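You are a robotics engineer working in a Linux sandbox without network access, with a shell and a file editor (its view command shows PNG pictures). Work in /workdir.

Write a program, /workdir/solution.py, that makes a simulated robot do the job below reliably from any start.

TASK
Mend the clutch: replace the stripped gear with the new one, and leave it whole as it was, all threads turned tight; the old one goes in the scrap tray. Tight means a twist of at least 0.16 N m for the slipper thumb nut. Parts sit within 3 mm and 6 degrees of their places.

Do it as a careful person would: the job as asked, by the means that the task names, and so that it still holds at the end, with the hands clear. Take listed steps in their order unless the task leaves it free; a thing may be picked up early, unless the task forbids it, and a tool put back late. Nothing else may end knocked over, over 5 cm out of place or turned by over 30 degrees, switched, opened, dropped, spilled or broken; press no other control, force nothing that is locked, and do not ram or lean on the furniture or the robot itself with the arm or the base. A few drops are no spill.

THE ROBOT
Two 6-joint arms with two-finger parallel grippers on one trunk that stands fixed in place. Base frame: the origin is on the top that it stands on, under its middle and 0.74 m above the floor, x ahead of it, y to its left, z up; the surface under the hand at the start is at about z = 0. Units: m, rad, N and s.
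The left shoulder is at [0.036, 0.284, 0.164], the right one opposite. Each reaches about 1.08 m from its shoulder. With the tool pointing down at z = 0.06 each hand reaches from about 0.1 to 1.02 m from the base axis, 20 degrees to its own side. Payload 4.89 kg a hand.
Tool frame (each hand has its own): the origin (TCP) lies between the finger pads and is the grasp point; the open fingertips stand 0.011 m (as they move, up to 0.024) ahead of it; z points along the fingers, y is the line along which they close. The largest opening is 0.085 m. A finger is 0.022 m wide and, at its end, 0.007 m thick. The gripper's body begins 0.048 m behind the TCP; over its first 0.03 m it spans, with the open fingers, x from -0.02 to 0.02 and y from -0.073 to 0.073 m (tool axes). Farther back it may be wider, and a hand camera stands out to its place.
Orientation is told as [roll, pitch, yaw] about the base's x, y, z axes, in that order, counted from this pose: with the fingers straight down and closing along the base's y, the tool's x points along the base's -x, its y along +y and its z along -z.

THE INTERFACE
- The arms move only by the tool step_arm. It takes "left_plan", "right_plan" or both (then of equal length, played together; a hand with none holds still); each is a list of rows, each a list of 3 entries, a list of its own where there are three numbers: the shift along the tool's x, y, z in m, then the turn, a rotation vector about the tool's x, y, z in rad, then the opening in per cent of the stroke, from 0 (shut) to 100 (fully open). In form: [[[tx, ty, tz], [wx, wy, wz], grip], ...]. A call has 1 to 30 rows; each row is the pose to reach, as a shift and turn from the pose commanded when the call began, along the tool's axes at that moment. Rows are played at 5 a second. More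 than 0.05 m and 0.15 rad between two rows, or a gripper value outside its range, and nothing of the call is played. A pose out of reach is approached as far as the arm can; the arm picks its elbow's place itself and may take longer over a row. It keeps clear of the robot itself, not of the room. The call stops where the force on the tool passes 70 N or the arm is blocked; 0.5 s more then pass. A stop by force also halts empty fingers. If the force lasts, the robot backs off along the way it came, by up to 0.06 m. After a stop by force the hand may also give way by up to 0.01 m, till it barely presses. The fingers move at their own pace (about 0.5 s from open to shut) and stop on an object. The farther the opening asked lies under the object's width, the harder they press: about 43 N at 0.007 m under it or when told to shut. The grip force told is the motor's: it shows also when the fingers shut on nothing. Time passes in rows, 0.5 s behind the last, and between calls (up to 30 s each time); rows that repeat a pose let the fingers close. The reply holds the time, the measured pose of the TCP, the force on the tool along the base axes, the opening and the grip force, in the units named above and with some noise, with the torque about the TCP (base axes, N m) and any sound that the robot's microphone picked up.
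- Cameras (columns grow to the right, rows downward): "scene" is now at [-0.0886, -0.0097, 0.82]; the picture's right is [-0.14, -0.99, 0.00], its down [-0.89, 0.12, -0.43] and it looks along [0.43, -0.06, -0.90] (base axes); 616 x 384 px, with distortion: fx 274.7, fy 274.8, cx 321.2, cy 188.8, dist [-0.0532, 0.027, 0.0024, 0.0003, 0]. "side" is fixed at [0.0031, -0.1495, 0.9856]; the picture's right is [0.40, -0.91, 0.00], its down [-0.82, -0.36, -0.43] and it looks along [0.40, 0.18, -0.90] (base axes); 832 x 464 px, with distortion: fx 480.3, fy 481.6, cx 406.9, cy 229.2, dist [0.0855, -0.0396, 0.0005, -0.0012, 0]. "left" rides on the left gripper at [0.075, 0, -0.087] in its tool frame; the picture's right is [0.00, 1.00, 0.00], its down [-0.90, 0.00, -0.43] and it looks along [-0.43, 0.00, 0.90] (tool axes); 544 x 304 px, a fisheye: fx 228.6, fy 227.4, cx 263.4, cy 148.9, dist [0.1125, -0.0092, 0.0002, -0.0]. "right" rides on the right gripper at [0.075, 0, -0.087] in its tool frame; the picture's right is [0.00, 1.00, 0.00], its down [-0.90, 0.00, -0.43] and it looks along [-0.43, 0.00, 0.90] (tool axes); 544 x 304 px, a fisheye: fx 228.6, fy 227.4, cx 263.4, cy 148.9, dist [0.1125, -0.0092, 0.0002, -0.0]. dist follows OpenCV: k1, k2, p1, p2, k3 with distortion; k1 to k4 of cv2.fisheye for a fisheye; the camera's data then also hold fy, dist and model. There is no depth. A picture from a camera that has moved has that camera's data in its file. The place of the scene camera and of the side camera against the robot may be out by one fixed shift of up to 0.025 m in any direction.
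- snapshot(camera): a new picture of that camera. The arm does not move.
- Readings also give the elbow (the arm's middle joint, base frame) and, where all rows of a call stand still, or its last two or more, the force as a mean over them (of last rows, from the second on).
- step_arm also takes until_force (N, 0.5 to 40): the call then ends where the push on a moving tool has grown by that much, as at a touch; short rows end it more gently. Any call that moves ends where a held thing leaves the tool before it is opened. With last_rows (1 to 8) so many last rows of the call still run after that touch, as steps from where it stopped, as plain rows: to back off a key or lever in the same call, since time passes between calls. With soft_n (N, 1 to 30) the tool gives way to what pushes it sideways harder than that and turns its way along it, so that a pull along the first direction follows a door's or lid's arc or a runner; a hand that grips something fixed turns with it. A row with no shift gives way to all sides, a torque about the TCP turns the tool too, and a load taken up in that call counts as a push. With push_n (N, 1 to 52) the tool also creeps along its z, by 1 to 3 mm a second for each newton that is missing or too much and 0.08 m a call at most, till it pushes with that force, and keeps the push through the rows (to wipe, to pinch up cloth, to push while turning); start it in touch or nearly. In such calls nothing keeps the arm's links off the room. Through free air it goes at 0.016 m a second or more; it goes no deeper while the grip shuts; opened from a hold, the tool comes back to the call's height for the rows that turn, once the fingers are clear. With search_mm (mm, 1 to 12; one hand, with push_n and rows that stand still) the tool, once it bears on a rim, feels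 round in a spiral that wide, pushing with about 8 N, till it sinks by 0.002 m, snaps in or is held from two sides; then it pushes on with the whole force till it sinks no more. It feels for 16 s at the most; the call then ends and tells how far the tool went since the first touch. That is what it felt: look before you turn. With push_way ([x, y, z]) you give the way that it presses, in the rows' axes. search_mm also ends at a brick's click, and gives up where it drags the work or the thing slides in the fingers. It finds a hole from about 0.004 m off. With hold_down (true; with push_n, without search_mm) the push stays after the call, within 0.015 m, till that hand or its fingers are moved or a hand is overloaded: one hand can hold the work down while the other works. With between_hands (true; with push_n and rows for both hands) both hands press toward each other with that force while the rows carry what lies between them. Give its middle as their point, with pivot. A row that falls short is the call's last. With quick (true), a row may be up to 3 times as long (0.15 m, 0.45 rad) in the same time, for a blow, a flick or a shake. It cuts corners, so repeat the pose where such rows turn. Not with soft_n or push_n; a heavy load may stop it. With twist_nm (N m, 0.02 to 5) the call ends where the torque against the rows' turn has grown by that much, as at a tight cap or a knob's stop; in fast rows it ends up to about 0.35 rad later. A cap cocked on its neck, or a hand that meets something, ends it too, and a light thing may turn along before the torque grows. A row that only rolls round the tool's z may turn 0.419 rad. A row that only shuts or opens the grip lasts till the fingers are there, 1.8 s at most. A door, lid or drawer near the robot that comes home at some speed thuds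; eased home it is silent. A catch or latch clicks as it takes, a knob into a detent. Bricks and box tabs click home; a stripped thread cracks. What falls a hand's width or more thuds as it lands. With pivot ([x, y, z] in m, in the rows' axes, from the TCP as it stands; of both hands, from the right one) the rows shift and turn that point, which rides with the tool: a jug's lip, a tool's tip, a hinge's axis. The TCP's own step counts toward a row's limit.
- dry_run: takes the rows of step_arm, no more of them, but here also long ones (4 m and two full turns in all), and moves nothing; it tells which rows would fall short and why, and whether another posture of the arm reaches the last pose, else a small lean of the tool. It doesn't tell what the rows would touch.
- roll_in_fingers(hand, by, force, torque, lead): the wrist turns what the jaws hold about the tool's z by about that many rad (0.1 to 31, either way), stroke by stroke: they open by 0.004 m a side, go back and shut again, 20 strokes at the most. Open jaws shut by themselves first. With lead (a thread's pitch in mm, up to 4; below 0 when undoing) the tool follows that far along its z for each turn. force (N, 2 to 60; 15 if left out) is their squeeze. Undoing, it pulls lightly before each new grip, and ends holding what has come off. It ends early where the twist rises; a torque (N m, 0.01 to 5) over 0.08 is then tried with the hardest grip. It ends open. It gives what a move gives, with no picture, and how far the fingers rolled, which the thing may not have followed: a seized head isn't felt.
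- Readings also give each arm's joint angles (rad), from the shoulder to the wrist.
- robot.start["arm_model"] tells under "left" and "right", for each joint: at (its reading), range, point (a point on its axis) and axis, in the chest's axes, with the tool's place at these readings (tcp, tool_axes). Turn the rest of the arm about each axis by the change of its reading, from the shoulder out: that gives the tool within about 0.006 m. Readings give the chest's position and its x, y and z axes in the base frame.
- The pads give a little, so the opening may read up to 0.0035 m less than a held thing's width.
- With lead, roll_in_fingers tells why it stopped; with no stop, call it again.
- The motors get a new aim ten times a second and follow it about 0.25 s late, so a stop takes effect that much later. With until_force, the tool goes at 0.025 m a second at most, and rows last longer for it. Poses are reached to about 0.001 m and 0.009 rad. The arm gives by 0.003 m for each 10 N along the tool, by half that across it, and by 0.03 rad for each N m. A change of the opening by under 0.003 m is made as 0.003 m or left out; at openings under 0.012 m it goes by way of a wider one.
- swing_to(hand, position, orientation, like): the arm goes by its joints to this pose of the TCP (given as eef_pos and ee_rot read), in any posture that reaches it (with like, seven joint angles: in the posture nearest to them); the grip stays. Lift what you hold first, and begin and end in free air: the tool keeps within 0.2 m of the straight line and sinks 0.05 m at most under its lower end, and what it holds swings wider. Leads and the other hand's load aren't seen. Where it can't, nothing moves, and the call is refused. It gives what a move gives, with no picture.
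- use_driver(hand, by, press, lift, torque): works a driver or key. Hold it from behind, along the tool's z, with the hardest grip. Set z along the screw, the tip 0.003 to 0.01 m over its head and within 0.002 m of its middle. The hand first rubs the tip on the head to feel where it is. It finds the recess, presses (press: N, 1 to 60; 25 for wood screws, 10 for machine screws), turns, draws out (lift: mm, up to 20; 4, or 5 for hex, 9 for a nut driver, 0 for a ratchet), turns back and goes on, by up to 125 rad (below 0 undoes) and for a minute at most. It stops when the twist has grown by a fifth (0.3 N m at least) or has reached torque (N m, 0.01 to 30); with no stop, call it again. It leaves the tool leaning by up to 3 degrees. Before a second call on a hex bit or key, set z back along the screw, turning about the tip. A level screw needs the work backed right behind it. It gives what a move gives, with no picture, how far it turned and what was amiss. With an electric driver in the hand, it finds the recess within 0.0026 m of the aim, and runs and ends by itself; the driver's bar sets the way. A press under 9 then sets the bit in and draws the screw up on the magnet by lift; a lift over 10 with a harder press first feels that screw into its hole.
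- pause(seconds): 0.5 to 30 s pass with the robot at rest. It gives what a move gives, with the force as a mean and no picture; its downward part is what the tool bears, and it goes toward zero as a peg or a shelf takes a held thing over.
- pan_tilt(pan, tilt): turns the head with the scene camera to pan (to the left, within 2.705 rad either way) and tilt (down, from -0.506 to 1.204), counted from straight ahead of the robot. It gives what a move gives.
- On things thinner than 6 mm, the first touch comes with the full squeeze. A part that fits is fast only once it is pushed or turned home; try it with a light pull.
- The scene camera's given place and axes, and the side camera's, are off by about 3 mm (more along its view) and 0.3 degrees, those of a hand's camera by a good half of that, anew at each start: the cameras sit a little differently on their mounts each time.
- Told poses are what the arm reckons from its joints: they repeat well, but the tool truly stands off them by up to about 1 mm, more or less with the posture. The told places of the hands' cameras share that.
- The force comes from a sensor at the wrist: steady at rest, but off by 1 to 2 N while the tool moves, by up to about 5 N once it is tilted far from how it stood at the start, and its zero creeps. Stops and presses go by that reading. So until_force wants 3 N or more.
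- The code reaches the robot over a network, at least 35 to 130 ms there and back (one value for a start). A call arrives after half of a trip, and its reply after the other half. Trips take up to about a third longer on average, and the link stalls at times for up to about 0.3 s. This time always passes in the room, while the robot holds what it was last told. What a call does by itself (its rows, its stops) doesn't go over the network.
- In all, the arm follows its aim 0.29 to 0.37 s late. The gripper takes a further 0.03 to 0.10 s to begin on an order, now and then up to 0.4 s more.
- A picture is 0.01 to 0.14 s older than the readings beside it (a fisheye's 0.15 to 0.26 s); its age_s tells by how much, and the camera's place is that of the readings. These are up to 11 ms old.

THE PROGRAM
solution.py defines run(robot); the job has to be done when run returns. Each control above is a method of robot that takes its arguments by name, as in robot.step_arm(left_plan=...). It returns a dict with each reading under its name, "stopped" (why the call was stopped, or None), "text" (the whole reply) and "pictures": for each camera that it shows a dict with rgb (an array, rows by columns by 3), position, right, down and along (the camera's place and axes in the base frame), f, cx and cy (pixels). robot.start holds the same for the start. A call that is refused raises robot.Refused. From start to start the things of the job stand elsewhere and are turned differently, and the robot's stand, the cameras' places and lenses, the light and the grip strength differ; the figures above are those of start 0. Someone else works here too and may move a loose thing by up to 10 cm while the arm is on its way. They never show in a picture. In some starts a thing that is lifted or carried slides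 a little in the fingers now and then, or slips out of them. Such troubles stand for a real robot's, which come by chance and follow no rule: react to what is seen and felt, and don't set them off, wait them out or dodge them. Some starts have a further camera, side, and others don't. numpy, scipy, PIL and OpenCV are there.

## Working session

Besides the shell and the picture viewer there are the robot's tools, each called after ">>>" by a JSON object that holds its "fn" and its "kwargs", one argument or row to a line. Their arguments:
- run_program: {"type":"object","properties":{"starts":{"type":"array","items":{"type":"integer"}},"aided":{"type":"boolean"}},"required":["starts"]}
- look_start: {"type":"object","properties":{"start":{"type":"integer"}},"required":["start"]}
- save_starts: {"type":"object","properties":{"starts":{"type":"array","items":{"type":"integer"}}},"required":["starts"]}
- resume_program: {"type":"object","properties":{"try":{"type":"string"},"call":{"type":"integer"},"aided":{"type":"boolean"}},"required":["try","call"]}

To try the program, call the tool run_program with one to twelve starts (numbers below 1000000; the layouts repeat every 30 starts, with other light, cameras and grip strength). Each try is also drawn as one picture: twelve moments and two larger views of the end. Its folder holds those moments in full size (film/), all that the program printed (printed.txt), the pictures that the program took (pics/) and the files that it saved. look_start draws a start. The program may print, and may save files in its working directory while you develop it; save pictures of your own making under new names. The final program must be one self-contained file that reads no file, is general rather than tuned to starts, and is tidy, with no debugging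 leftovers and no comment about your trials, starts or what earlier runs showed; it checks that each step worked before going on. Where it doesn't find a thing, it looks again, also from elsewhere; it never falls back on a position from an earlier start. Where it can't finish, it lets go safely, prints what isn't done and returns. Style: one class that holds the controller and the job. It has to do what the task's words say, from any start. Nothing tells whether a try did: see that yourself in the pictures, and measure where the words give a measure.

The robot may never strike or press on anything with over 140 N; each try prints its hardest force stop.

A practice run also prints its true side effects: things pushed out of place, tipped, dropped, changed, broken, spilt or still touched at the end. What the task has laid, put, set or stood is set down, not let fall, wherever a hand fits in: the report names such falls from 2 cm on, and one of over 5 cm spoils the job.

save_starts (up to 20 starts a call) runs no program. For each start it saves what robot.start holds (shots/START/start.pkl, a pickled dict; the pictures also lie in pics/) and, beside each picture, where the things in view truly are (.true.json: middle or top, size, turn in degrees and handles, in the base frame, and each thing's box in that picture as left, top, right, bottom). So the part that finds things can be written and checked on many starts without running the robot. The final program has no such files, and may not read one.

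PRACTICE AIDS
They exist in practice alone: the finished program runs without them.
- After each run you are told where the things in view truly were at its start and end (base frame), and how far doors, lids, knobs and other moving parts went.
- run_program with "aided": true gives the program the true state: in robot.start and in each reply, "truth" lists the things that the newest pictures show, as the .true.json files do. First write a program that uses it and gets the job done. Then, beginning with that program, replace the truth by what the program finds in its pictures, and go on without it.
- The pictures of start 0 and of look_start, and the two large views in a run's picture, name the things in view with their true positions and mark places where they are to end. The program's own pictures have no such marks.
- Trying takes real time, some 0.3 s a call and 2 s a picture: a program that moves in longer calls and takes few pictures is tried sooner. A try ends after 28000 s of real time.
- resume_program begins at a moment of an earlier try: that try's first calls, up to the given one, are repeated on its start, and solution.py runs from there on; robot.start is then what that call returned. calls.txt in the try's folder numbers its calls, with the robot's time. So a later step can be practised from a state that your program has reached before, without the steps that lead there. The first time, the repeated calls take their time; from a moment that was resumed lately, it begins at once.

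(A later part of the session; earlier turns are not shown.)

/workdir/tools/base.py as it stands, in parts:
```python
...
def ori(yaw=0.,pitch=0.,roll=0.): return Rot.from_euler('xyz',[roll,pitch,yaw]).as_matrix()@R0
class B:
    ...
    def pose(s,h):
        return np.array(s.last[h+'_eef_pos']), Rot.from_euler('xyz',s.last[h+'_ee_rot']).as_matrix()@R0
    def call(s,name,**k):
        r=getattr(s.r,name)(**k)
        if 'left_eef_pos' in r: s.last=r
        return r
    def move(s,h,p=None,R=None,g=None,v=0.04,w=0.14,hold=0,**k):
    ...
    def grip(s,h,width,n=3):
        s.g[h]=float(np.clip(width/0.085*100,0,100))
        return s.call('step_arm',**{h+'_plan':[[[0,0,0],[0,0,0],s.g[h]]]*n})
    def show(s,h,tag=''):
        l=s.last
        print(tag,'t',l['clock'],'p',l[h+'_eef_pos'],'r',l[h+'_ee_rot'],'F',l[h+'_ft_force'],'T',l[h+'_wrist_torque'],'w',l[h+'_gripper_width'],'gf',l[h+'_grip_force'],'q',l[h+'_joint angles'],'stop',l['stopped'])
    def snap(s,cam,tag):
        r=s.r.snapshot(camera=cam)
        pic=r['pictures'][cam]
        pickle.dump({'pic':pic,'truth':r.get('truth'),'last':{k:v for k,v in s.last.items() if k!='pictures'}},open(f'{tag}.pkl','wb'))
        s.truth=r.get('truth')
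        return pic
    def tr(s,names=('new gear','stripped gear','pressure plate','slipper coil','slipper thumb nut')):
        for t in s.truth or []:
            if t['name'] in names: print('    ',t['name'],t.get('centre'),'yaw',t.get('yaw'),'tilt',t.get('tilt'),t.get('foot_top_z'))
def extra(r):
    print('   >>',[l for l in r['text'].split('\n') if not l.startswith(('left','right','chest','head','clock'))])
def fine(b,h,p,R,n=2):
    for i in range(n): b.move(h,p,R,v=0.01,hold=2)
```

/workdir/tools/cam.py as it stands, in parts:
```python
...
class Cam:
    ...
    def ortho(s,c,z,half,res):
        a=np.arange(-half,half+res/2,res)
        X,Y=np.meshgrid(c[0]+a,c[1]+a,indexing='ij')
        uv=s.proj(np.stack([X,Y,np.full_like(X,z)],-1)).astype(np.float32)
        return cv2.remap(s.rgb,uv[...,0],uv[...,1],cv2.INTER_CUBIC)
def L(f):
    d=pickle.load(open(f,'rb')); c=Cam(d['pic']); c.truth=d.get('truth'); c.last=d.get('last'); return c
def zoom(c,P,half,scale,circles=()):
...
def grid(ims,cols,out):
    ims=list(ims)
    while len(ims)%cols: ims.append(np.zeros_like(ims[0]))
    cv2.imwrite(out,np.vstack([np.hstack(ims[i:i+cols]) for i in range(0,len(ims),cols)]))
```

```bash
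cd /workdir; R=runs/006_start0; grep -v "new gear" $R/log.txt | cut -c1-190 | awk '!s[$0]++'; python3 -c "
import sys; sys.path.insert(0,'tools')
from cam import *
ims=[]
for n in ['nut_p','c0','c2','coil_p','p00','p1','p2','plate_p','g00','g1','g2','gear_p','s0','s1','s2','n0']:
    c=L(f'$R/{n}.pkl'); p=np.array(c.last['right_eef_pos'])
    P=p-[0,0,0.03]
    if n[0]=='s': P=[0.24,0,0.095]
    if n.endswith('_p') or n.endswith('00'): P=p-[0,0,0.05]
    ims.append(zoom(c,P,55,3))
grid(ims,4,'view/a.png')
"
```

```text
 t 231.9 p [0.2402, -0.0002, 0.1794] r [0.004, -0.004, 0.0] F [-0.6, -0.5, 0.4] T [0.07, -0.09, 0.0] w 0.026 gf 41.4 q [0.867, -0.044, 0.0, 2.058, 2.018, 1.571, 0.869] stop None
above t 235.8 p [0.3503, -0.0604, 0.0328] r [0.0, 0.004, 0.002] F [-0.7, -0.1, 0.9] T [0.03, -0.08, 0.03] w 0.026 gf 41.6 q [0.597, 0.223, 0.0, 2.231, 2.452, 1.569, 0.595] stop None
down t 238.9 p [0.3504, -0.06, 0.024] r [-0.002, -0.005, -0.007] F [-1.2, -0.4, 1.5] T [0.08, -0.16, 0.03] w 0.026 gf 41.6 q [0.602, 0.246, 0.0, 2.241, 2.489, 1.576, 0.607] stop stopped in r
   >> ["stopped in row 12 (right hand): the force on the tool changed by as much as was asked; the commanded pose now lies on the row's line, as far along as the tool got"]
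     pressure plate [0.24, 0.0, 0.093] yaw -90.0 tilt 0 [0.087, 0.099]
     slipper coil [0.24, 0.0, 0.107] yaw -90.0 tilt 0 [0.099, 0.115]
     slipper thumb nut [0.35, -0.06, 0.006] yaw -90.0 tilt 1 [0.0, 0.012]
     stripped gear [0.24, 0.0, 0.083] yaw -90.0 tilt 0 [0.079, 0.087]
     slipper thumb nut [0.35, -0.06, 0.006] yaw -90.0 tilt 0 [0.0, 0.012]
coil t 250.9 p [0.2403, 0.0005, 0.1261] r [0.0, 0.0, 0.0] F [-0.3, -1.1, 0.8] T [0.15, -0.02, 0.02] w 0.0148 gf 25.3 q [0.867, 0.031, 0.0, 2.138, 2.171, 1.571, 0.867] stop None
 t 254.5 p [0.2399, 0.0001, 0.1803] r [0.002, 0.0, 0.0] F [0.1, 0.1, -0.2] T [-0.02, 0.01, -0.01] w 0.0148 gf 24.8 q [0.867, -0.044, 0.0, 2.053, 2.011, 1.571, 0.867] stop None
   >> []
     slipper coil [0.24, 0.0, 0.162] yaw -90.0 tilt 0 [0.153, 0.17]
above t 258.7 p [0.3695, 0.0, 0.0345] r [0.0, 0.003, 0.0] F [0.0, -0.1, 1.3] T [0.02, 0.01, 0.03] w 0.0148 gf 24.9 q [0.675, 0.335, 0.0, 2.063, 2.396, 1.569, 0.675] stop None
down t 261.4 p [0.3699, -0.0, 0.0269] r [0.0, 0.003, 0.0] F [-0.4, -0.8, 1.3] T [0.13, -0.06, 0.03] w 0.0148 gf 25.4 q [0.675, 0.351, 0.0, 2.068, 2.417, 1.569, 0.675] stop stopped in row 10 
   >> ["stopped in row 10 (right hand): the force on the tool changed by as much as was asked; the commanded pose now lies on the row's line, as far along as the tool got"]
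     slipper coil [0.37, 0.0, 0.008] yaw -90.0 tilt 0 [0.0, 0.016]
 t 274.0 p [0.2396, -0.0006, 0.1158] r [0.003, 0.005, 0.0] F [-0.3, -0.2, 1.1] T [0.04, -0.03, 0.02] w 0.0296 gf 0.1 q [0.864, 0.044, 0.0, 2.155, 2.199, 1.564, 0.864] stop None
plate t 275.6 p [0.2395, -0.0006, 0.1159] r [0.003, 0.005, 0.0] F [-0.1, 0.1, 1.1] T [0.02, 0.01, 0.03] w 0.0179 gf 30.9 q [0.864, 0.044, 0.0, 2.155, 2.199, 1.564, 0.864] stop None
     pressure plate [0.24, -0.001, 0.093] yaw -90.0 tilt 0 [0.087, 0.099]
 t 279.9 p [0.2402, 0.0, 0.1803] r [0.002, -0.004, 0.0] F [0.4, 0.4, -0.7] T [-0.06, 0.06, 0.0] w 0.0179 gf 31.0 q [0.869, -0.044, 0.0, 2.054, 2.014, 1.571, 0.867] stop None
     pressure plate [0.241, 0.0, 0.157] yaw -90.0 tilt 0 [0.151, 0.163]
above t 283.4 p [0.3154, -0.0194, 0.0376] r [0.002, -0.002, 0.002] F [0.2, -0.1, 1.0] T [0.02, 0.04, 0.03] w 0.0179 gf 30.4 q [0.717, 0.237, 0.0, 2.196, 2.435, 1.571, 0.717] stop None
down t 286.3 p [0.3155, -0.02, 0.0291] r [0.0, -0.002, 0.002] F [-0.1, -0.5, 1.4] T [0.07, -0.01, 0.03] w 0.0179 gf 30.9 q [0.717, 0.257, 0.0, 2.203, 2.461, 1.573, 0.716] stop stopped in row
   >> ["stopped in row 11 (right hand): the force on the tool changed by as much as was asked; the commanded pose now lies on the row's line, as far along as the tool got"]
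     pressure plate [0.316, -0.02, 0.006] yaw -90.0 tilt 0 [0.0, 0.012]
 t 300.8 p [0.2398, 0.0002, 0.1007] r [-0.002, 0.005, 1.572] F [-0.8, 0.3, 1.3] T [-0.03, -0.1, 0.03] w 0.0681 gf 0.1 q [0.871, 0.075, 0.0, 2.169, 2.241, 1.574, -0.7] stop None
gear t 302.4 p [0.2398, 0.0002, 0.1008] r [-0.002, 0.005, 1.572] F [-0.3, -0.4, 1.1] T [0.06, -0.05, 0.03] w 0.0512 gf 24.8 q [0.871, 0.075, 0.0, 2.169, 2.241, 1.576, -0.7] stop None
 t 307.3 p [0.2412, -0.0003, 0.1803] r [0.007, -0.006, 1.572] F [0.2, 0.3, 0.4] T [-0.03, 0.03, 0.0] w 0.0512 gf 25.2 q [0.862, -0.044, 0.0, 2.053, 2.007, 1.562, -0.71] stop None
     stripped gear [0.241, -0.001, 0.163] yaw -90.0 tilt 1 [0.158, 0.167]
above t 311.4 p [0.3323, -0.1702, 0.0343] r [-0.004, 0.002, 1.573] F [-0.7, 0.2, 1.0] T [-0.04, -0.1, 0.03] w 0.0512 gf 24.3 q [0.374, 0.017, 0.0, 2.477, 2.498, 1.573, -1.199] stop None
down t 314.5 p [0.3325, -0.1703, 0.0258] r [-0.004, 0.002, 1.573] F [0.1, 0.0, 1.4] T [0.0, 0.01, 0.01] w 0.0512 gf 24.6 q [0.374, 0.045, 0.0, 2.485, 2.532, 1.574, -1.199] stop stopped in ro
     stripped gear [0.332, -0.171, 0.008] yaw -90.0 tilt 0 [0.004, 0.012]
 t 327.3 p [0.2399, -0.0001, 0.1397] r [-0.002, -0.601, 0.006] F [-0.4, -0.2, -0.2] T [0.03, -0.03, -0.02] w 0.0853 gf 0.0 q [1.145, 0.059, 0.0, 2.292, 2.628, 2.112, 1.065] stop None
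```

View /workdir/view/a.png

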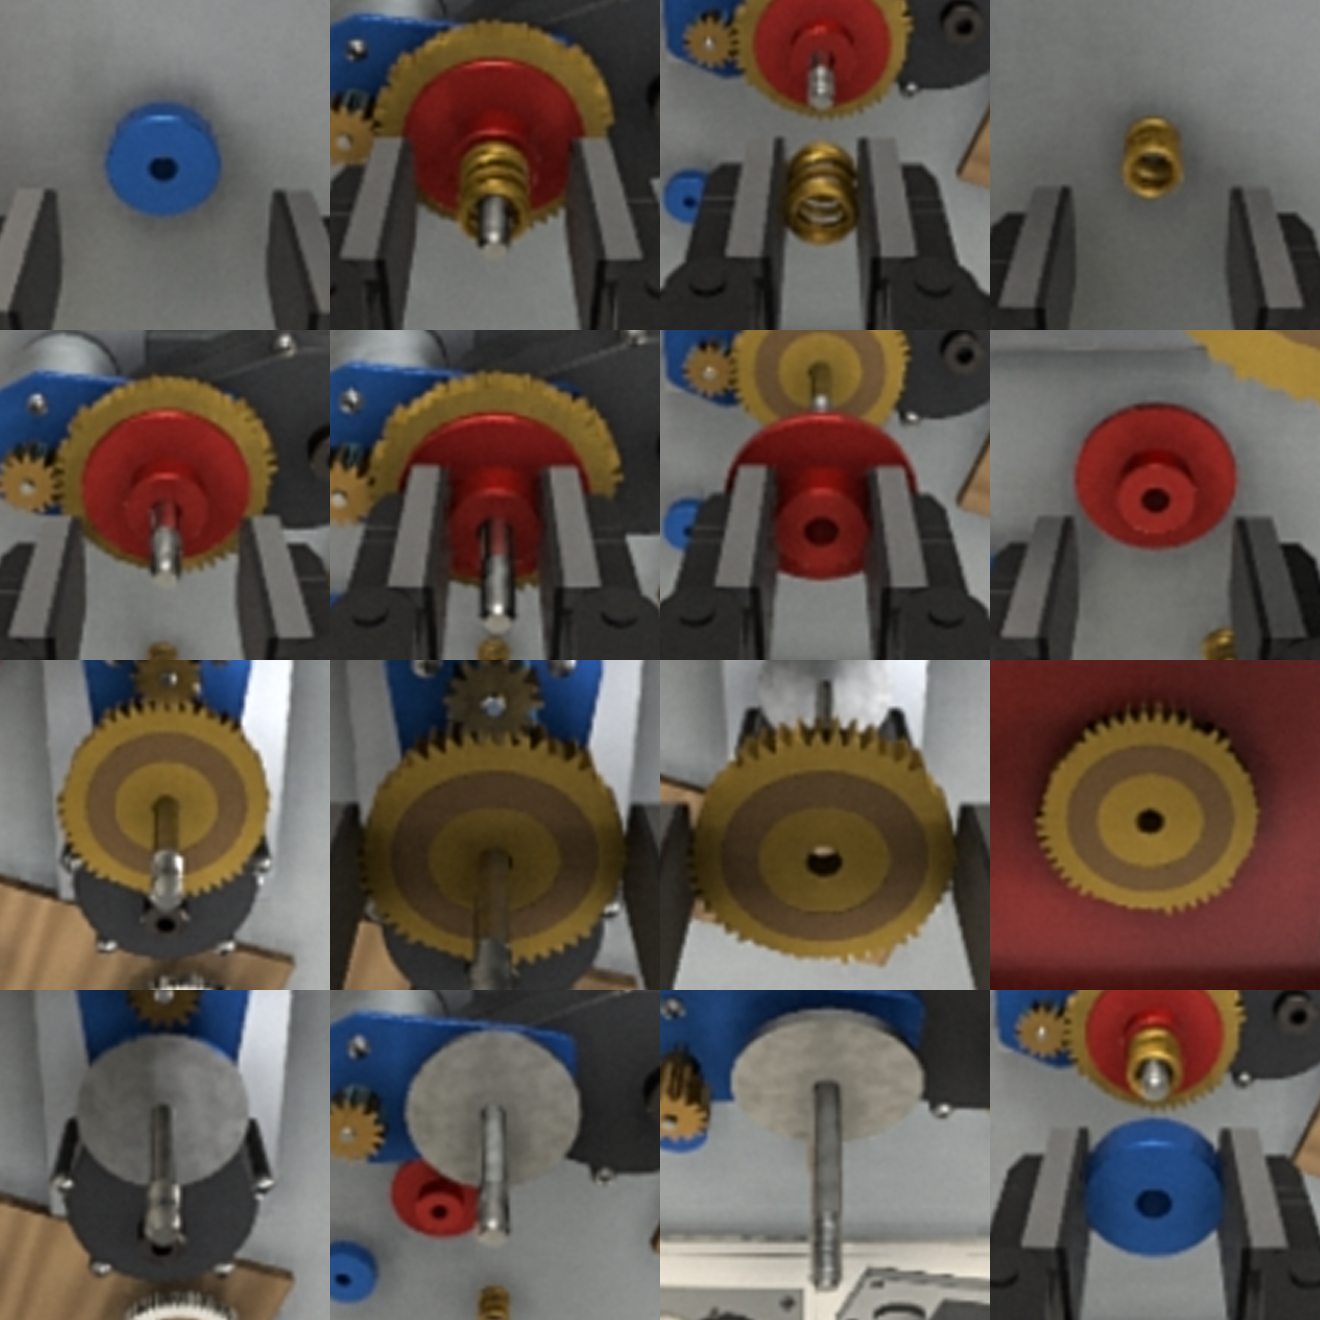

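```bash
cd /workdir; python3 -c "
import sys; sys.path.insert(0,'tools')
from cam import *
c=L('runs/003_start0/a8.pkl')
o=c.ortho([0.232,0.137],0.024,0.03,0.0001).astype(float)
m=(o[...,2]<110); a=np.arange(o.shape[0])*0.1-30; X,Y=np.meshgrid(a,a,indexing='ij'); m&=(np.hypot(X,Y)<22)
print(X[m].mean(),Y[m].mean())
c=L('runs/003_start0/a3.pkl')
"
cat > tools/e4.py <<'EOF'
import sys
def run(robot):
    sys.stdout=open('log.txt','w',buffering=1)
    robot.start.update(robot.pause(seconds=0.5))
    b=B(robot); h='right'
    S=np.array([0.24,0.0]); 
    def at(xy,z): return [xy[0],xy[1],z]
    def pick(xy,z,wo,wc,R,tag,name):
        b.move(h,at(xy,0.18),R,g=wo/0.085*100); b.move(h,at(xy,z+0.03),R); fine(b,h,at(xy,z),R); b.snap(h,tag+'0')
        b.grip(h,wc); b.show(h,tag); b.move(h,at(xy,z+0.03),R,v=0.004); b.move(h,at(xy,0.18),R); b.move(h,at(S,0.18),R); b.snap(h,tag+'1'); b.tr([name])
    def probe(off,ztop,zend,R,tag):
        fine(b,h,at(S+off,ztop),R); b.show(h,tag+' pre')
        r=b.move(h,at(S+off,zend),R,v=0.001,until_force=4); b.show(h,tag)
    R=ori(np.pi/2)
    pick([0.2323,0.1373],0.038,0.068,0.046,R,'g','new gear')
    for off in ([0.003,0],[0.002,0],[0.001,0],[-0.001,0],[-0.002,0]):
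        probe(np.array(off),0.150,0.137,R,f'probe{off}'); b.move(h,b.pose(h)[0]+[0,0,0.013],R,v=0.003)
    b.snap(h,'g2'); b.tr(['new gear'])
    probe(np.zeros(2),0.150,0.130,R,'in')
    r=b.move(h,at(S,0.098),R,v=0.002,until_force=4); b.show(h,'seat'); b.snap(h,'g3'); b.tr(['new gear'])
    b.grip(h,0.068); b.move(h,at(S,0.18),R,v=0.01); b.snap(h,'g4'); b.tr(['new gear'])
    R=ori(0)
    pick([0.3158,-0.02],0.029,0.03,0.010,R,'p','pressure plate')
    for off in ([0,0.003],[0,0.002],[0,0.001],[0,-0.001],[0,-0.002]):
        probe(np.array(off),0.157,0.144,R,f'probe{off}'); b.move(h,b.pose(h)[0]+[0,0,0.013],R,v=0.003)
    probe(np.zeros(2),0.157,0.137,R,'in')
    r=b.move(h,at(S,0.112),R,v=0.002,until_force=4); b.show(h,'seat'); b.snap(h,'p3'); b.tr(['pressure plate'])
    b.grip(h,0.03); b.move(h,at(S,0.18),R,v=0.01)
    pick([0.37,0.0],0.027,0.03,0.010,R,'c','slipper coil')
    probe(np.zeros(2),0.157,0.137,R,'in')
    r=b.move(h,at(S,0.122),R,v=0.002,until_force=4); b.show(h,'seat'); b.snap(h,'c3'); b.tr(['slipper coil'])
    b.grip(h,0.03); b.move(h,at(S,0.18),R,v=0.01)
    pick([0.3503,-0.06],0.0255,0.04,0.020,R,'n','slipper thumb nut')
    probe(np.zeros(2),0.155,0.137,R,'nut'); b.snap(h,'n3'); b.tr()
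    for i in range(4):
        r=b.call('roll_in_fingers',hand=h,by=15,lead=1.0,force=25,torque=0.25); b.show(h); extra(r); b.snap(h,f'b{i}'); b.tr(['slipper thumb nut'])
        if r['stopped']: break
    b.move(h,b.pose(h)[0]+[0,0,0.05]); b.snap(h,'end'); b.tr()
EOF
cat tools/base.py tools/e4.py > solution.py; python3 -c "import solution"; tail -2 runs/006_start0/calls.txt
```

```text
-0.8903074058809303 -0.44021858078819687
95 327.4 s snapshot
96 329.2 s step_arm
```

```bash
cd /workdir; sed -i 's/0.2323,0.1373/0.2321,0.1369/' tools/e4.py; cat tools/base.py tools/e4.py > solution.py
```

```text
(no output)
```

>>> {"fn": "resume_program", "kwargs": {
  "try": "006_start0",
  "call": 96,
  "aided": true
}}

```text
start 0: the program ran to its end; ended at 665 s after 116 calls; force stops 0; side effects: none; picture: runs/007_start0/film.png
truly, at the start (base frame, m): new gear middle [0.232, 0.137, 0.02], turned -109.0 degrees; pressure plate middle [0.24, 0.0, 0.093], turned -90.0 degrees; slipper coil middle [0.24, 0.0, 0.107], turned -90.0 degrees; slipper thumb nut middle [0.24, 0.0, 0.121], turned -90.0 degrees; stripped gear middle [0.24, 0.0, 0.083], turned -90.0 degrees; scrap tray top [0.332, -0.17, 0.004], turned -90.0 degrees; leaflet middle [0.556, 0.046, 0.133], turned -90.0 degrees; buggy wheel middle [0.6, -0.32, 0.013], turned 90.0 degrees; buggy wheel middle [0.53, -0.43, 0.013], turned 165.0 degrees; buggy wheel middle [0.615, -0.4, 0.013], turned 115.0 degrees; scrap tray middle [0.332, -0.17, 0.012], turned -90.0 degrees; buggy wheel middle [0.59, -0.48, 0.013], turned 140.0 degrees; rod end middle [0.323, 0.305, 0.027], turned -90.0 degrees; short green coil middle [0.323, 0.359, 0.042], turned -90.0 degrees; leaflet middle [0.519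, 0.51, 0.133], turned -90.0 degrees
truly, at the end (base frame, m): new gear middle [0.24, 0.0, 0.083], turned -108.0 degrees; pressure plate middle [0.24, 0.0, 0.093], turned -91.0 degrees; slipper coil middle [0.24, 0.0, 0.107], turned -90.0 degrees; slipper thumb nut middle [0.24, 0.0, 0.121], turned -81.0 degrees; stripped gear middle [0.332, -0.171, 0.008], turned -90.0 degrees; scrap tray top [0.332, -0.17, 0.004], turned -90.0 degrees; gear board middle [0.274, 0.123, 0.011], turned -109.0 degrees; scrap tray middle [0.332, -0.17, 0.012], turned -90.0 degrees; clutch board middle [0.205, -0.205, 0.011], turned -90.0 degrees; leaflet middle [0.556, 0.046, 0.133], turned -90.0 degrees; spring cup middle [0.251, 0.305, 0.019], turned -90.0 degrees; rod end middle [0.323, 0.305, 0.027], turned -90.0 degrees; peg board middle [0.285, 0.332, 0.01], turned -90.0 degrees; short green coil middle [0.323, 0.359, 0.042], turned -90.0 degrees; preload collar middle [0.251, 0.359, 0.013], turned -90.0 degrees; leaflet middle [0.519, 0.51, 0.133], turned -90.0 degrees
```

```bash
cd /workdir; R=runs/007_start0; sed 's/ q \[[^]]*\]//' $R/log.txt | cut -c1-200
```

```text
g t 339.6 p [0.2324, 0.1365, 0.0381] r [0.002, -0.002, 1.576] F [-0.2, -0.5, 1.1] T [0.07, -0.02, 0.0] w 0.0512 gf 24.3 stop None
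     new gear [0.24, 0.001, 0.161] yaw -109.0 tilt 0 [0.157, 0.166]
probe[0.003, 0] pre t 347.9 p [0.2436, -0.0003, 0.1495] r [0.004, 0.005, 1.574] F [-0.5, -0.4, 0.9] T [0.04, -0.08, 0.02] w 0.0512 gf 24.6 stop None
probe[0.003, 0] t 350.1 p [0.2435, 0.0003, 0.1462] r [0.005, 0.005, 1.574] F [-0.3, -0.1, 1.2] T [0.03, -0.02, 0.02] w 0.0512 gf 25.3 stop stopped in row 8 (right hand): the force on the tool changed 
probe[0.002, 0] pre t 354.5 p [0.2425, 0.0002, 0.1501] r [-0.003, -0.002, 1.574] F [-0.5, -0.4, 0.6] T [0.04, -0.06, 0.01] w 0.0512 gf 24.8 stop None
probe[0.002, 0] t 356.7 p [0.2428, 0.0003, 0.1461] r [0.003, 0.004, 1.567] F [0.3, 0.6, 1.8] T [-0.06, 0.05, 0.01] w 0.0512 gf 24.4 stop stopped in row 8 (right hand): the force on the tool changed by
probe[0.001, 0] pre t 361.0 p [0.2414, 0.0005, 0.1505] r [0.004, -0.005, 1.567] F [-0.5, -0.2, 0.1] T [0.03, -0.06, 0.02] w 0.0512 gf 24.8 stop None
probe[0.001, 0] t 363.3 p [0.2414, -0.0003, 0.145] r [0.004, -0.005, 1.567] F [-0.4, -0.7, 0.7] T [0.07, 0.02, 0.02] w 0.0512 gf 24.8 stop stopped in row 8 (right hand): the force on the tool changed 
probe[-0.001, 0] pre t 367.6 p [0.2388, 0.0003, 0.1498] r [0.004, -0.007, 1.574] F [-0.4, 0.0, 0.7] T [0.0, -0.05, 0.02] w 0.0512 gf 24.4 stop None
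probe[-0.001, 0] t 369.9 p [0.2392, 0.0004, 0.1449] r [-0.004, 0.003, 1.566] F [0.2, -0.9, 1.8] T [0.07, -0.02, 0.02] w 0.0512 gf 25.3 stop stopped in row 8 (right hand): the force on the tool changed
probe[-0.002, 0] pre t 374.2 p [0.2388, -0.0008, 0.1497] r [0.005, 0.002, 1.565] F [-0.7, -0.2, 1.4] T [0.03, -0.09, 0.03] w 0.0512 gf 24.7 stop None
probe[-0.002, 0] t 376.8 p [0.2389, -0.0001, 0.1451] r [0.002, 0.002, 1.566] F [0.4, -0.6, 1.1] T [0.07, -0.01, 0.04] w 0.0512 gf 24.6 stop stopped in row 9 (right hand): the force on the tool changed
     new gear [0.237, 0.0, 0.14] yaw -109.0 tilt 0 [0.136, 0.145]
in pre t 381.2 p [0.2394, -0.0003, 0.1493] r [0.002, -0.005, 1.574] F [-0.1, 0.0, 0.1] T [0.01, -0.01, 0.03] w 0.0512 gf 24.8 stop None
in t 386.2 p [0.2408, -0.0002, 0.1311] r [0.004, 0.004, 1.565] F [-0.8, -0.9, 0.8] T [0.08, -0.08, 0.03] w 0.0512 gf 24.8 stop stopped in row 20 (right hand): the force on the tool changed by as much 
seat t 388.8 p [0.2402, -0.0003, 0.1159] r [0.004, 0.004, 1.565] F [-0.7, -0.1, 0.5] T [0.0, -0.07, 0.02] w 0.0512 gf 24.5 stop stopped in row 10 (right hand): the force on the tool changed by as much
     new gear [0.24, 0.0, 0.098] yaw -109.0 tilt 0 [0.093, 0.102]
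     new gear [0.24, 0.0, 0.083] yaw -108.0 tilt 0 [0.079, 0.087]
p t 402.2 p [0.3156, -0.0194, 0.0292] r [-0.002, -0.007, 0.001] F [-1.0, -0.1, 0.7] T [0.02, -0.13, 0.02] w 0.0179 gf 28.8 stop None
     pressure plate [0.241, 0.0, 0.157] yaw -90.0 tilt 1 [0.15, 0.163]
probe[0, 0.003] pre t 410.3 p [0.2401, 0.004, 0.1569] r [-0.004, 0.003, 0.002] F [0.1, 0.7, 0.0] T [-0.1, 0.01, 0.02] w 0.0179 gf 29.1 stop None
probe[0, 0.003] t 412.4 p [0.2403, 0.0031, 0.1531] r [-0.004, 0.003, 0.002] F [-0.2, -0.2, 0.3] T [0.05, -0.05, 0.03] w 0.0179 gf 28.4 stop stopped in row 7 (right hand): the force on the tool changed
probe[0, 0.002] pre t 416.7 p [0.2408, 0.0021, 0.1576] r [-0.005, -0.005, 0.002] F [-0.9, -0.6, 0.3] T [0.09, -0.11, 0.01] w 0.0179 gf 28.9 stop None
probe[0, 0.002] t 418.9 p [0.2402, 0.002, 0.1528] r [-0.003, 0.004, 0.002] F [0.3, -1.1, 1.3] T [0.1, 0.05, 0.03] w 0.0179 gf 28.9 stop stopped in row 8 (right hand): the force on the tool changed by 
probe[0, 0.001] pre t 423.3 p [0.2403, 0.0014, 0.1574] r [-0.002, 0.003, 0.002] F [-1.0, -0.2, 1.0] T [0.04, -0.14, 0.04] w 0.0179 gf 28.9 stop None
probe[0, 0.001] t 426.8 p [0.2394, 0.0005, 0.1438] r [-0.002, 0.003, 0.002] F [-0.4, -0.6, 1.2] T [0.08, -0.04, 0.01] w 0.0179 gf 29.0 stop None
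probe[0, -0.001] pre t 431.1 p [0.2402, -0.0004, 0.1562] r [-0.002, 0.004, 0.002] F [-0.2, -0.1, 0.8] T [0.02, -0.03, 0.01] w 0.0179 gf 28.8 stop None
probe[0, -0.001] t 434.5 p [0.2392, -0.0007, 0.1447] r [0.004, -0.003, 0.002] F [-0.6, 2.9, 1.4] T [0.07, -0.04, 0.03] w 0.0179 gf 29.3 stop None
probe[0, -0.002] pre t 438.8 p [0.2392, -0.0018, 0.1561] r [0.002, 0.005, -0.007] F [-0.1, -0.2, 0.4] T [0.03, -0.01, 0.0] w 0.0179 gf 29.2 stop None
probe[0, -0.002] t 441.1 p [0.2403, -0.0011, 0.152] r [0.004, 0.005, -0.007] F [-1.3, 0.6, 0.6] T [0.02, -0.13, 0.01] w 0.0179 gf 29.0 stop stopped in row 8 (right hand): the force on the tool changed
in pre t 445.5 p [0.2408, 0.0003, 0.1566] r [0.005, 0.005, 0.0] F [-0.5, -0.5, 0.7] T [0.09, -0.07, 0.0] w 0.0179 gf 29.1 stop None
in t 450.2 p [0.2399, -0.0003, 0.1377] r [-0.005, -0.002, 0.0] F [-0.5, 0.5, 0.6] T [0.02, -0.05, 0.03] w 0.0179 gf 29.7 stop None
seat t 451.5 p [0.2399, -0.0002, 0.1364] r [-0.005, -0.002, 0.0] F [-0.8, 0.1, 0.8] T [0.05, -0.1, 0.02] w 0.0179 gf 28.9 stop stopped in row 3 (right hand): the force on the tool changed by as much a
     pressure plate [0.24, 0.0, 0.113] yaw -90.0 tilt 0 [0.107, 0.119]
c t 462.7 p [0.3708, 0.0003, 0.0269] r [-0.004, -0.002, 0.0] F [-0.4, -0.6, 0.2] T [0.08, -0.06, 0.02] w 0.0148 gf 24.3 stop None
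     slipper coil [0.239, 0.0, 0.16] yaw -90.0 tilt 0 [0.152, 0.168]
in pre t 471.3 p [0.2402, -0.0006, 0.1571] r [-0.005, -0.004, 0.0] F [-0.3, 0.3, 0.3] T [-0.03, -0.05, 0.01] w 0.0148 gf 24.5 stop None
in t 476.2 p [0.2402, 0.0003, 0.1366] r [0.003, 0.005, 0.0] F [-0.7, -0.1, 0.9] T [0.01, -0.1, 0.01] w 0.0148 gf 24.5 stop None
seat t 478.6 p [0.2404, 0.0006, 0.126] r [0.002, -0.003, 0.0] F [0.0, -0.4, 1.0] T [0.04, 0.0, 0.02] w 0.0148 gf 23.9 stop stopped in row 8 (right hand): the force on the tool changed by as much as wa
     slipper coil [0.24, 0.0, 0.107] yaw -90.0 tilt 0 [0.099, 0.115]
n t 490.5 p [0.3503, -0.0596, 0.0255] r [-0.007, -0.002, 0.0] F [-0.4, -0.3, 0.8] T [0.06, -0.05, 0.02] w 0.026 gf 25.6 stop None
     slipper thumb nut [0.24, 0.001, 0.161] yaw -90.0 tilt 1 [0.154, 0.167]
nut pre t 499.0 p [0.2407, 0.0006, 0.1548] r [0.0, -0.005, 0.0] F [-0.1, -0.3, 0.6] T [0.04, 0.0, 0.02] w 0.026 gf 25.5 stop None
nut t 501.6 p [0.2398, 0.0001, 0.1469] r [-0.002, -0.005, 0.0] F [-0.1, -0.1, 0.8] T [0.02, -0.02, 0.03] w 0.026 gf 24.7 stop stopped in row 10 (right hand): the force on the tool changed by as much a
     new gear [0.24, 0.0, 0.083] yaw -108.0 tilt 0 [0.079, 0.087]
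     pressure plate [0.24, 0.0, 0.093] yaw -91.0 tilt 0 [0.087, 0.099]
     slipper coil [0.24, 0.0, 0.107] yaw -90.0 tilt 0 [0.099, 0.115]
     slipper thumb nut [0.24, 0.0, 0.127] yaw -90.0 tilt 0 [0.121, 0.133]
     stripped gear [0.332, -0.171, 0.008] yaw -90.0 tilt 0 [0.004, 0.012]
 t 564.1 p [0.2403, 0.0001, 0.1438] r [0.011, 0.002, 0.717] F [-0.8, 0.4, -0.4] T [-0.06, -0.12, 0.03] w 0.0387 gf 0.0 stop None
   >> ['fingers rolled: 14.992', 'strokes: 7']
     slipper thumb nut [0.24, 0.0, 0.125] yaw 131.0 tilt 0 [0.119, 0.131]
 t 617.5 p [0.2399, -0.0001, 0.1415] r [0.005, 0.003, -1.712] F [-0.1, -0.6, 0.1] T [0.09, -0.03, -0.01] w 0.0387 gf 0.1 stop None
   >> ['fingers rolled: 14.992', 'strokes: 6']
     slipper thumb nut [0.24, 0.0, 0.122] yaw -7.0 tilt 0 [0.116, 0.128]
 t 663.8 p [0.2401, 0.0005, 0.1406] r [-0.005, -0.011, 0.937] F [-0.4, -0.1, -0.3] T [0.02, -0.06, 0.01] w 0.0385 gf 0.0 stop the twist at the wrist rose to the torque asked for
   >> ['fingers rolled: 7.662', 'strokes: 5', 'stopped: the twist at the wrist rose to the torque asked for']
     slipper thumb nut [0.24, 0.0, 0.121] yaw -81.0 tilt 0 [0.115, 0.127]
     new gear [0.24, 0.0, 0.083] yaw -108.0 tilt 0 [0.079, 0.087]
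     pressure plate [0.24, 0.0, 0.093] yaw -91.0 tilt 0 [0.087, 0.099]
     slipper coil [0.24, 0.0, 0.107] yaw -90.0 tilt 0 [0.099, 0.115]
     slipper thumb nut [0.24, 0.0, 0.121] yaw -81.0 tilt 0 [0.115, 0.127]
     stripped gear [0.332, -0.171, 0.008] yaw -90.0 tilt 0 [0.004, 0.012]
```

```bash
cd /workdir; tail -4 runs/007_start0/calls.txt; cat > tools/e5.py <<'EOF'
import sys
def run(robot):
    sys.stdout=open('log.txt','w',buffering=1)
    robot.start.update(robot.pause(seconds=0.5))
    b=B(robot); h='right'
    b.show(h); b.grip(h,0.0); b.show(h)
    for i in range(26):
        r=b.call('step_arm',right_plan=[[[0,0,0],[0,0,0.02],0]]*4)
        print(i,r['right_ee_rot'][2],r['right_wrist_torque'],r['right_ft_force']); 
        if r['stopped'] or 'sound' in r['text'] or 'crack' in r['text']: extra(r); print(r.keys())
        if i%4==0: b.snap(h,'x'); b.tr(['slipper thumb nut'])
    b.grip(h,0.04); b.show(h); b.snap(h,'x'); b.tr(['slipper thumb nut'])
EOF
cat tools/base.py tools/e5.py > solution.py; python3 -c "import solution"
```

```text
209 663.8 s roll_in_fingers
210 663.9 s snapshot
211 665.0 s step_arm
212 665.1 s snapshot
```

>>> {"fn": "resume_program", "kwargs": {
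  "try": "007_start0",
  "call": 210,
  "aided": true
}}

```text
start 0: the program ran to its end; ended at 710 s after 37 calls; force stops 0; side effects: none; picture: runs/008_start0/film.png
truly, at the start (base frame, m): new gear middle [0.232, 0.137, 0.02], turned -109.0 degrees; pressure plate middle [0.24, 0.0, 0.093], turned -90.0 degrees; slipper coil middle [0.24, 0.0, 0.107], turned -90.0 degrees; slipper thumb nut middle [0.24, 0.0, 0.121], turned -90.0 degrees; stripped gear middle [0.24, 0.0, 0.083], turned -90.0 degrees; scrap tray top [0.332, -0.17, 0.004], turned -90.0 degrees; leaflet middle [0.556, 0.046, 0.133], turned -90.0 degrees; buggy wheel middle [0.6, -0.32, 0.013], turned 90.0 degrees; buggy wheel middle [0.53, -0.43, 0.013], turned 165.0 degrees; buggy wheel middle [0.615, -0.4, 0.013], turned 115.0 degrees; scrap tray middle [0.332, -0.17, 0.012], turned -90.0 degrees; buggy wheel middle [0.59, -0.48, 0.013], turned 140.0 degrees; rod end middle [0.323, 0.305, 0.027], turned -90.0 degrees; short green coil middle [0.323, 0.359, 0.042], turned -90.0 degrees; leaflet middle [0.519, 0.51, 0.133], turned -90.0 degrees
truly, at the end (base frame, m): new gear middle [0.24, 0.0, 0.083], turned -108.0 degrees; pressure plate middle [0.24, 0.0, 0.093], turned -91.0 degrees; slipper coil middle [0.24, 0.0, 0.107], turned -90.0 degrees; slipper thumb nut middle [0.24, 0.0, 0.121], turned -93.0 degrees; stripped gear middle [0.332, -0.171, 0.008], turned -90.0 degrees; scrap tray top [0.332, -0.17, 0.004], turned -90.0 degrees; gear board middle [0.274, 0.123, 0.011], turned -109.0 degrees; scrap tray middle [0.332, -0.17, 0.012], turned -90.0 degrees; clutch board middle [0.205, -0.205, 0.011], turned -90.0 degrees; leaflet middle [0.556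, 0.046, 0.133], turned -90.0 degrees; spring cup middle [0.251, 0.305, 0.019], turned -90.0 degrees; rod end middle [0.323, 0.305, 0.027], turned -90.0 degrees; peg board middle [0.285, 0.332, 0.01], turned -90.0 degrees; preload collar middle [0.251, 0.359, 0.013], turned -90.0 degrees; short green coil middle [0.323, 0.359, 0.042], turned -90.0 degrees; leaflet middle [0.519, 0.51, 0.133], turned -90.0 degrees
```

```bash
cd /workdir; R=runs/008_start0; sed 's/ q \[[^]]*\]//' $R/log.txt | cut -c1-200
```

```text
 t 665.0 p [0.2404, 0.0006, 0.1411] r [-0.005, -0.011, 0.937] F [-0.4, 0.1, -0.5] T [0.0, -0.07, 0.01] w 0.0385 gf 0.1 stop None
 t 666.5 p [0.2404, 0.0006, 0.1412] r [-0.007, -0.01, 0.939] F [-0.1, 1.5, -0.5] T [-0.06, -0.02, 0.13] w 0.0255 gf 43.2 stop None
0 0.927 [0.33, 0.17, 0.06] [0.3, -1.1, 0.0]
     slipper thumb nut [0.24, 0.0, 0.121] yaw -82.0 tilt 0 [0.115, 0.127]
1 0.906 [0.29, 0.15, 0.18] [0.3, -0.2, 0.1]
2 0.885 [-0.16, -0.15, 0.23] [0.0, -0.7, 0.4]
3 0.864 [-0.24, -0.23, 0.26] [-0.3, 0.1, -0.4]
4 0.847 [-0.03, -0.08, 0.36] [-0.4, 0.6, 0.2]
     slipper thumb nut [0.24, 0.0, 0.121] yaw -86.0 tilt 0 [0.115, 0.127]
5 0.826 [0.22, 0.12, 0.14] [-0.2, -0.2, -0.2]
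6 0.806 [0.14, 0.18, 0.12] [0.4, -0.3, 0.1]
7 0.785 [0.24, 0.17, 0.13] [0.5, -0.4, -0.4]
8 0.766 [-0.24, -0.18, 0.31] [-0.2, 0.3, 0.0]
     slipper thumb nut [0.24, 0.0, 0.121] yaw -89.0 tilt 0 [0.115, 0.127]
9 0.742 [-0.25, -0.18, 0.22] [-0.2, 0.4, 0.0]
10 0.729 [0.22, 0.09, 0.21] [0.0, -0.5, 0.2]
11 0.71 [0.24, 0.14, 0.2] [-0.3, -0.6, 0.1]
12 0.691 [-0.16, -0.19, 0.34] [-0.2, 0.4, 0.0]
     slipper thumb nut [0.24, 0.0, 0.121] yaw -91.0 tilt 0 [0.115, 0.127]
13 0.67 [-0.05, -0.15, 0.36] [-0.4, 0.7, 0.2]
14 0.649 [-0.16, -0.24, 0.16] [-0.6, -0.3, -0.3]
15 0.628 [-0.04, -0.09, 0.23] [0.0, -0.9, 0.5]
16 0.606 [0.19, -0.01, 0.09] [0.3, -1.9, 0.4]
     slipper thumb nut [0.24, 0.0, 0.121] yaw -92.0 tilt 0 [0.115, 0.127]
17 0.583 [-0.01, -0.21, 0.28] [-0.7, -0.5, 0.1]
18 0.564 [-0.08, -0.24, 0.21] [-0.8, -0.1, -0.6]
19 0.546 [-0.14, -0.22, 0.14] [-0.6, -0.5, -0.3]
20 0.523 [0.21, 0.04, 0.08] [-0.7, -0.7, 0.3]
     slipper thumb nut [0.24, 0.0, 0.121] yaw -93.0 tilt 0 [0.115, 0.127]
21 0.501 [-0.05, -0.23, 0.14] [-0.9, -0.9, 0.4]
22 0.485 [0.14, -0.11, 0.2] [-0.8, 0.1, 0.4]
23 0.461 [0.27, 0.09, 0.02] [-0.1, -1.6, 0.4]
24 0.443 [0.26, 0.02, 0.07] [-0.5, -0.8, 0.4]
     slipper thumb nut [0.24, 0.0, 0.121] yaw -93.0 tilt 0 [0.115, 0.127]
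25 0.419 [0.11, -0.03, 0.12] [-0.5, 0.6, 0.2]
 t 710.2 p [0.2403, 0.0002, 0.1415] r [-0.002, -0.018, 0.419] F [0.0, -0.2, 0.3] T [0.03, 0.02, 0.0] w 0.0403 gf 0.0 stop None
     slipper thumb nut [0.24, 0.0, 0.121] yaw -93.0 tilt 0 [0.115, 0.127]
```

```bash
cd /workdir; cat > tools/e5.py <<'EOF'
import sys
def run(robot):
    sys.stdout=open('log.txt','w',buffering=1)
    robot.start.update(robot.pause(seconds=0.5))
    b=B(robot); h='right'
    def yaw(r): return [t['yaw'] for t in r['truth'] if t['name']=='slipper thumb nut']
    def meas(tag,n=4):
        T=[]
        for k in range(n):
            r=b.call('pause',seconds=0.5); T.append(r['right_wrist_torque'])
        T=np.array(T); print(tag,round(np.degrees(r['right_ee_rot'][2]),1),'nut',yaw(r),'Tz',T[:,2],'sd xy',T[:,:2].std(0).round(2),'w',r['right_gripper_width'],r['right_grip_force'])
    meas('open')
    for w in (0.024,0.020):
        b.grip(h,w); meas(f'grip{w}')
        b.call('step_arm',right_plan=[[[0,0,0],[0,0,-0.05*k],b.g[h]] for k in range(1,11)]); meas('back')
        for i in range(18):
            r=b.call('step_arm',right_plan=[[[0,0,0],[0,0,0.05],b.g[h]]])
            meas(f"{i} {r['right_wrist_torque'][2]}")
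    b.grip(h,0.04); meas('open')
EOF
cat tools/base.py tools/e5.py > solution.py; python3 -c "import solution"
```

```text
(no output)
```

>>> {"fn": "resume_program", "kwargs": {
  "try": "007_start0",
  "call": 210,
  "aided": true
}}

```text
start 0: the program ran to its end; ended at 896 s after 210 calls; force stops 0; side effects: none; picture: runs/009_start0/film.png
truly, at the start (base frame, m): new gear middle [0.232, 0.137, 0.02], turned -109.0 degrees; pressure plate middle [0.24, 0.0, 0.093], turned -90.0 degrees; slipper coil middle [0.24, 0.0, 0.107], turned -90.0 degrees; slipper thumb nut middle [0.24, 0.0, 0.121], turned -90.0 degrees; stripped gear middle [0.24, 0.0, 0.083], turned -90.0 degrees; scrap tray top [0.332, -0.17, 0.004], turned -90.0 degrees; leaflet middle [0.556, 0.046, 0.133], turned -90.0 degrees; buggy wheel middle [0.6, -0.32, 0.013], turned 90.0 degrees; buggy wheel middle [0.53, -0.43, 0.013], turned 165.0 degrees; buggy wheel middle [0.615, -0.4, 0.013], turned 115.0 degrees; scrap tray middle [0.332, -0.17, 0.012], turned -90.0 degrees; buggy wheel middle [0.59, -0.48, 0.013], turned 140.0 degrees; rod end middle [0.323, 0.305, 0.027], turned -90.0 degrees; short green coil middle [0.323, 0.359, 0.042], turned -90.0 degrees; leaflet middle [0.519, 0.51, 0.133], turned -90.0 degrees
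truly, at the end (base frame, m): new gear middle [0.24, 0.0, 0.083], turned -108.0 degrees; pressure plate middle [0.24, 0.0, 0.093], turned -91.0 degrees; slipper coil middle [0.24, 0.0, 0.107], turned -90.0 degrees; slipper thumb nut middle [0.24, 0.0, 0.121], turned -88.0 degrees; stripped gear middle [0.332, -0.171, 0.008], turned -90.0 degrees; scrap tray top [0.332, -0.17, 0.004], turned -90.0 degrees; gear board middle [0.274, 0.123, 0.011], turned -109.0 degrees; scrap tray middle [0.332, -0.17, 0.012], turned -90.0 degrees; clutch board middle [0.205, -0.205, 0.011], turned -90.0 degrees; leaflet middle [0.556, 0.046, 0.133], turned -90.0 degrees; spring cup middle [0.251, 0.305, 0.019], turned -90.0 degrees; rod end middle [0.323, 0.305, 0.027], turned -90.0 degrees; peg board middle [0.285, 0.332, 0.01], turned -90.0 degrees; preload collar middle [0.251, 0.359, 0.013], turned -90.0 degrees; short green coil middle [0.323, 0.359, 0.042], turned -90.0 degrees; leaflet middle [0.519, 0.51, 0.133], turned -90.0 degrees
```

```bash
cd /workdir; R=runs/009_start0; sed 's/ q \[[^]]*\]//' $R/log.txt | cut -c1-200
```

```text
open 53.7 nut [-81.0] Tz [0.01 0.01 0.02 0.01] sd xy [0.02 0.01] w 0.0385 0.1
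grip0.024 53.8 nut [-81.0] Tz [0.11 0.   0.03 0.06] sd xy [0.06 0.05] w 0.0255 20.7
back 71.4 nut [-76.0] Tz [-0.07 -0.02 -0.04 -0.02] sd xy [0.02 0.06] w 0.0252 3.5
0 0.0 68.9 nut [-76.0] Tz [-0.01  0.   -0.01 -0.02] sd xy [0.02 0.01] w 0.0247 3.0
1 0.04 66.1 nut [-76.0] Tz [0.03 0.04 0.04 0.02] sd xy [0.01 0.02] w 0.0247 2.8
2 0.26 63.3 nut [-77.0] Tz [0.17 0.13 0.04 0.24] sd xy [0.06 0.07] w 0.0252 41.0
3 -0.02 60.3 nut [-77.0] Tz [0.03 0.07 0.09 0.06] sd xy [0.05 0.06] w 0.0255 20.2
4 0.27 57.4 nut [-77.0] Tz [0.16 0.04 0.1  0.04] sd xy [0.03 0.08] w 0.0255 21.3
5 0.25 54.7 nut [-77.0] Tz [0.05 0.03 0.06 0.16] sd xy [0.09 0.08] w 0.0255 21.9
6 0.19 51.6 nut [-78.0] Tz [0.08 0.08 0.08 0.13] sd xy [0.07 0.09] w 0.026 22.0
7 0.19 48.7 nut [-78.0] Tz [ 0.09  0.08  0.09 -0.02] sd xy [0.07 0.07] w 0.026 21.9
8 0.16 45.9 nut [-78.0] Tz [ 0.06  0.08  0.01 -0.05] sd xy [0.04 0.07] w 0.026 21.9
9 0.14 43.2 nut [-78.0] Tz [-0.01 -0.03 -0.05  0.02] sd xy [0.06 0.07] w 0.026 22.0
10 0.1 40.1 nut [-78.0] Tz [ 0.03 -0.03 -0.09 -0.05] sd xy [0.05 0.05] w 0.0255 20.8
11 0.07 37.4 nut [-78.0] Tz [-0.06  0.03 -0.06  0.01] sd xy [0.01 0.06] w 0.0255 20.5
12 -0.13 34.4 nut [-78.0] Tz [-0.04 -0.03 -0.03 -0.03] sd xy [0.03 0.03] w 0.0252 4.6
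13 0.01 32.1 nut [-78.0] Tz [-0.03 -0.02 -0.04 -0.02] sd xy [0.02 0.02] w 0.0247 3.9
14 0.05 29.5 nut [-78.0] Tz [0.05 0.03 0.05 0.03] sd xy [0.   0.01] w 0.0247 3.3
15 0.02 26.7 nut [-78.0] Tz [0.12 0.01 0.02 0.01] sd xy [0.06 0.02] w 0.0252 4.4
16 0.24 23.9 nut [-78.0] Tz [0.03 0.05 0.08 0.04] sd xy [0.06 0.03] w 0.0252 20.1
17 0.23 20.9 nut [-78.0] Tz [0.11 0.08 0.05 0.02] sd xy [0.06 0.02] w 0.0255 21.2
grip0.02 21.1 nut [-78.0] Tz [0.08 0.01 0.13 0.09] sd xy [0.07 0.07] w 0.0255 25.5
back 49.3 nut [-59.0] Tz [0.04 0.01 0.01 0.01] sd xy [0.01 0.02] w 0.0247 22.6
0 0.05 46.8 nut [-61.0] Tz [0.05 0.05 0.   0.  ] sd xy [0.03 0.04] w 0.0247 22.5
1 0.09 43.6 nut [-64.0] Tz [ 0.03  0.04 -0.01  0.03] sd xy [0.08 0.12] w 0.0247 22.6
2 0.11 40.8 nut [-67.0] Tz [0.07 0.06 0.05 0.05] sd xy [0.01 0.01] w 0.0247 22.3
3 0.16 38.1 nut [-70.0] Tz [0.11 0.09 0.13 0.04] sd xy [0.03 0.04] w 0.0247 22.7
4 0.2 35.3 nut [-72.0] Tz [0.08 0.07 0.06 0.07] sd xy [0.03 0.01] w 0.0247 22.2
5 0.19 32.4 nut [-75.0] Tz [0.19 0.09 0.07 0.07] sd xy [0.03 0.02] w 0.0247 22.5
6 0.19 29.5 nut [-78.0] Tz [0.08 0.12 0.11 0.08] sd xy [0.07 0.03] w 0.0247 22.9
7 0.3 26.5 nut [-80.0] Tz [0.23 0.08 0.07 0.07] sd xy [0.13 0.03] w 0.0247 22.6
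8 0.34 23.8 nut [-82.0] Tz [0.16 0.15 0.16 0.05] sd xy [0.06 0.05] w 0.0247 22.9
9 0.31 21.0 nut [-84.0] Tz [0.22 0.08 0.16 0.16] sd xy [0.07 0.08] w 0.0247 22.6
10 0.39 18.2 nut [-87.0] Tz [0.29 0.12 0.13 0.12] sd xy [0.06 0.02] w 0.0252 22.8
11 0.33 15.3 nut [-87.0] Tz [0.2  0.17 0.12 0.11] sd xy [0.06 0.05] w 0.0252 23.6
12 0.32 12.4 nut [-87.0] Tz [0.17 0.23 0.07 0.13] sd xy [0.09 0.01] w 0.0255 24.7
13 0.26 9.6 nut [-87.0] Tz [0.15 0.11 0.15 0.1 ] sd xy [0.08 0.04] w 0.0255 25.5
14 0.24 6.6 nut [-87.0] Tz [0.12 0.12 0.16 0.04] sd xy [0.06 0.02] w 0.026 25.7
15 0.22 3.7 nut [-88.0] Tz [0.12 0.09 0.08 0.06] sd xy [0.08 0.03] w 0.026 26.1
16 0.18 1.0 nut [-88.0] Tz [ 0.16  0.02  0.04 -0.01] sd xy [0.07 0.04] w 0.026 26.3
17 0.18 -2.1 nut [-88.0] Tz [0.13 0.04 0.01 0.04] sd xy [0.04 0.03] w 0.026 26.6
open -2.1 nut [-88.0] Tz [0. 0. 0. 0.] sd xy [0.   0.02] w 0.04 0.1
```

```bash
cd /workdir; cat > tools/e6.py <<'EOF'
import sys, time, json
def run(robot):
    sys.stdout=open('log.txt','w',buffering=1)
    b=B(robot)
    def dry(h,poses):
        p0,Rc=b.pose(h)
        rows=[[list(Rc.T@(np.array(p)-p0)),[0,0,-yaw],100] for p,yaw in poses]
        return robot.dry_run(**{h+'_plan':rows})
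    b.move('left',[0.36,0.50,0.40]); b.move('right',[0.36,-0.5,0.40]); b.show('left'); b.show('right')
    r=b.call('pan_tilt',pan=0.0,tilt=1.2); print(r['pictures'].keys()); b.snap('scene','sc')
    b.move('right',[0.27,-0.1,0.36]); b.move('right',[0.27,0.0,0.2])
    for P in ([0.073,0.151,0.04],[0.3,0.1,0.04],[0.14,-0.05,0.14],[0.1,-0.3,0.03]):
        t=time.time(); r=dry('right',[(P[:2]+[0.2],0),(P,0),(P,1.5),(P,3),(P,4.5)]); print(P,time.time()-t,{k:v for k,v in r.items()})
    out={}
    for h in ('right','left'):
        for x in np.arange(0.0,0.41,0.05):
            for y in np.arange(-0.3,0.31,0.05):
                for yaw in ((0,1.57,3.0,-1.5) if h=='right' else (0,-1.57,-3.0,1.5)):
                    if x>0.22 and yaw!=0: continue
                    r=dry(h,[([0.27,0,0.2],yaw),([x,y,0.2],yaw),([x,y,0.1],yaw),([x,y,0.03],yaw)])
                    out[f'{h} {x:.2f} {y:.2f} {yaw}']=r['text']
        if h=='right':
            b.move('right',[0.27,-0.1,0.36]); b.move('right',[0.36,-0.5,0.40]); b.move('left',[0.27,0.1,0.36]); b.move('left',[0.27,0.0,0.2])
    json.dump(out,open('dry.json','w'))
EOF
cat tools/base.py tools/e6.py > solution.py; python3 -c "import solution"
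```

```text
(no output)
```

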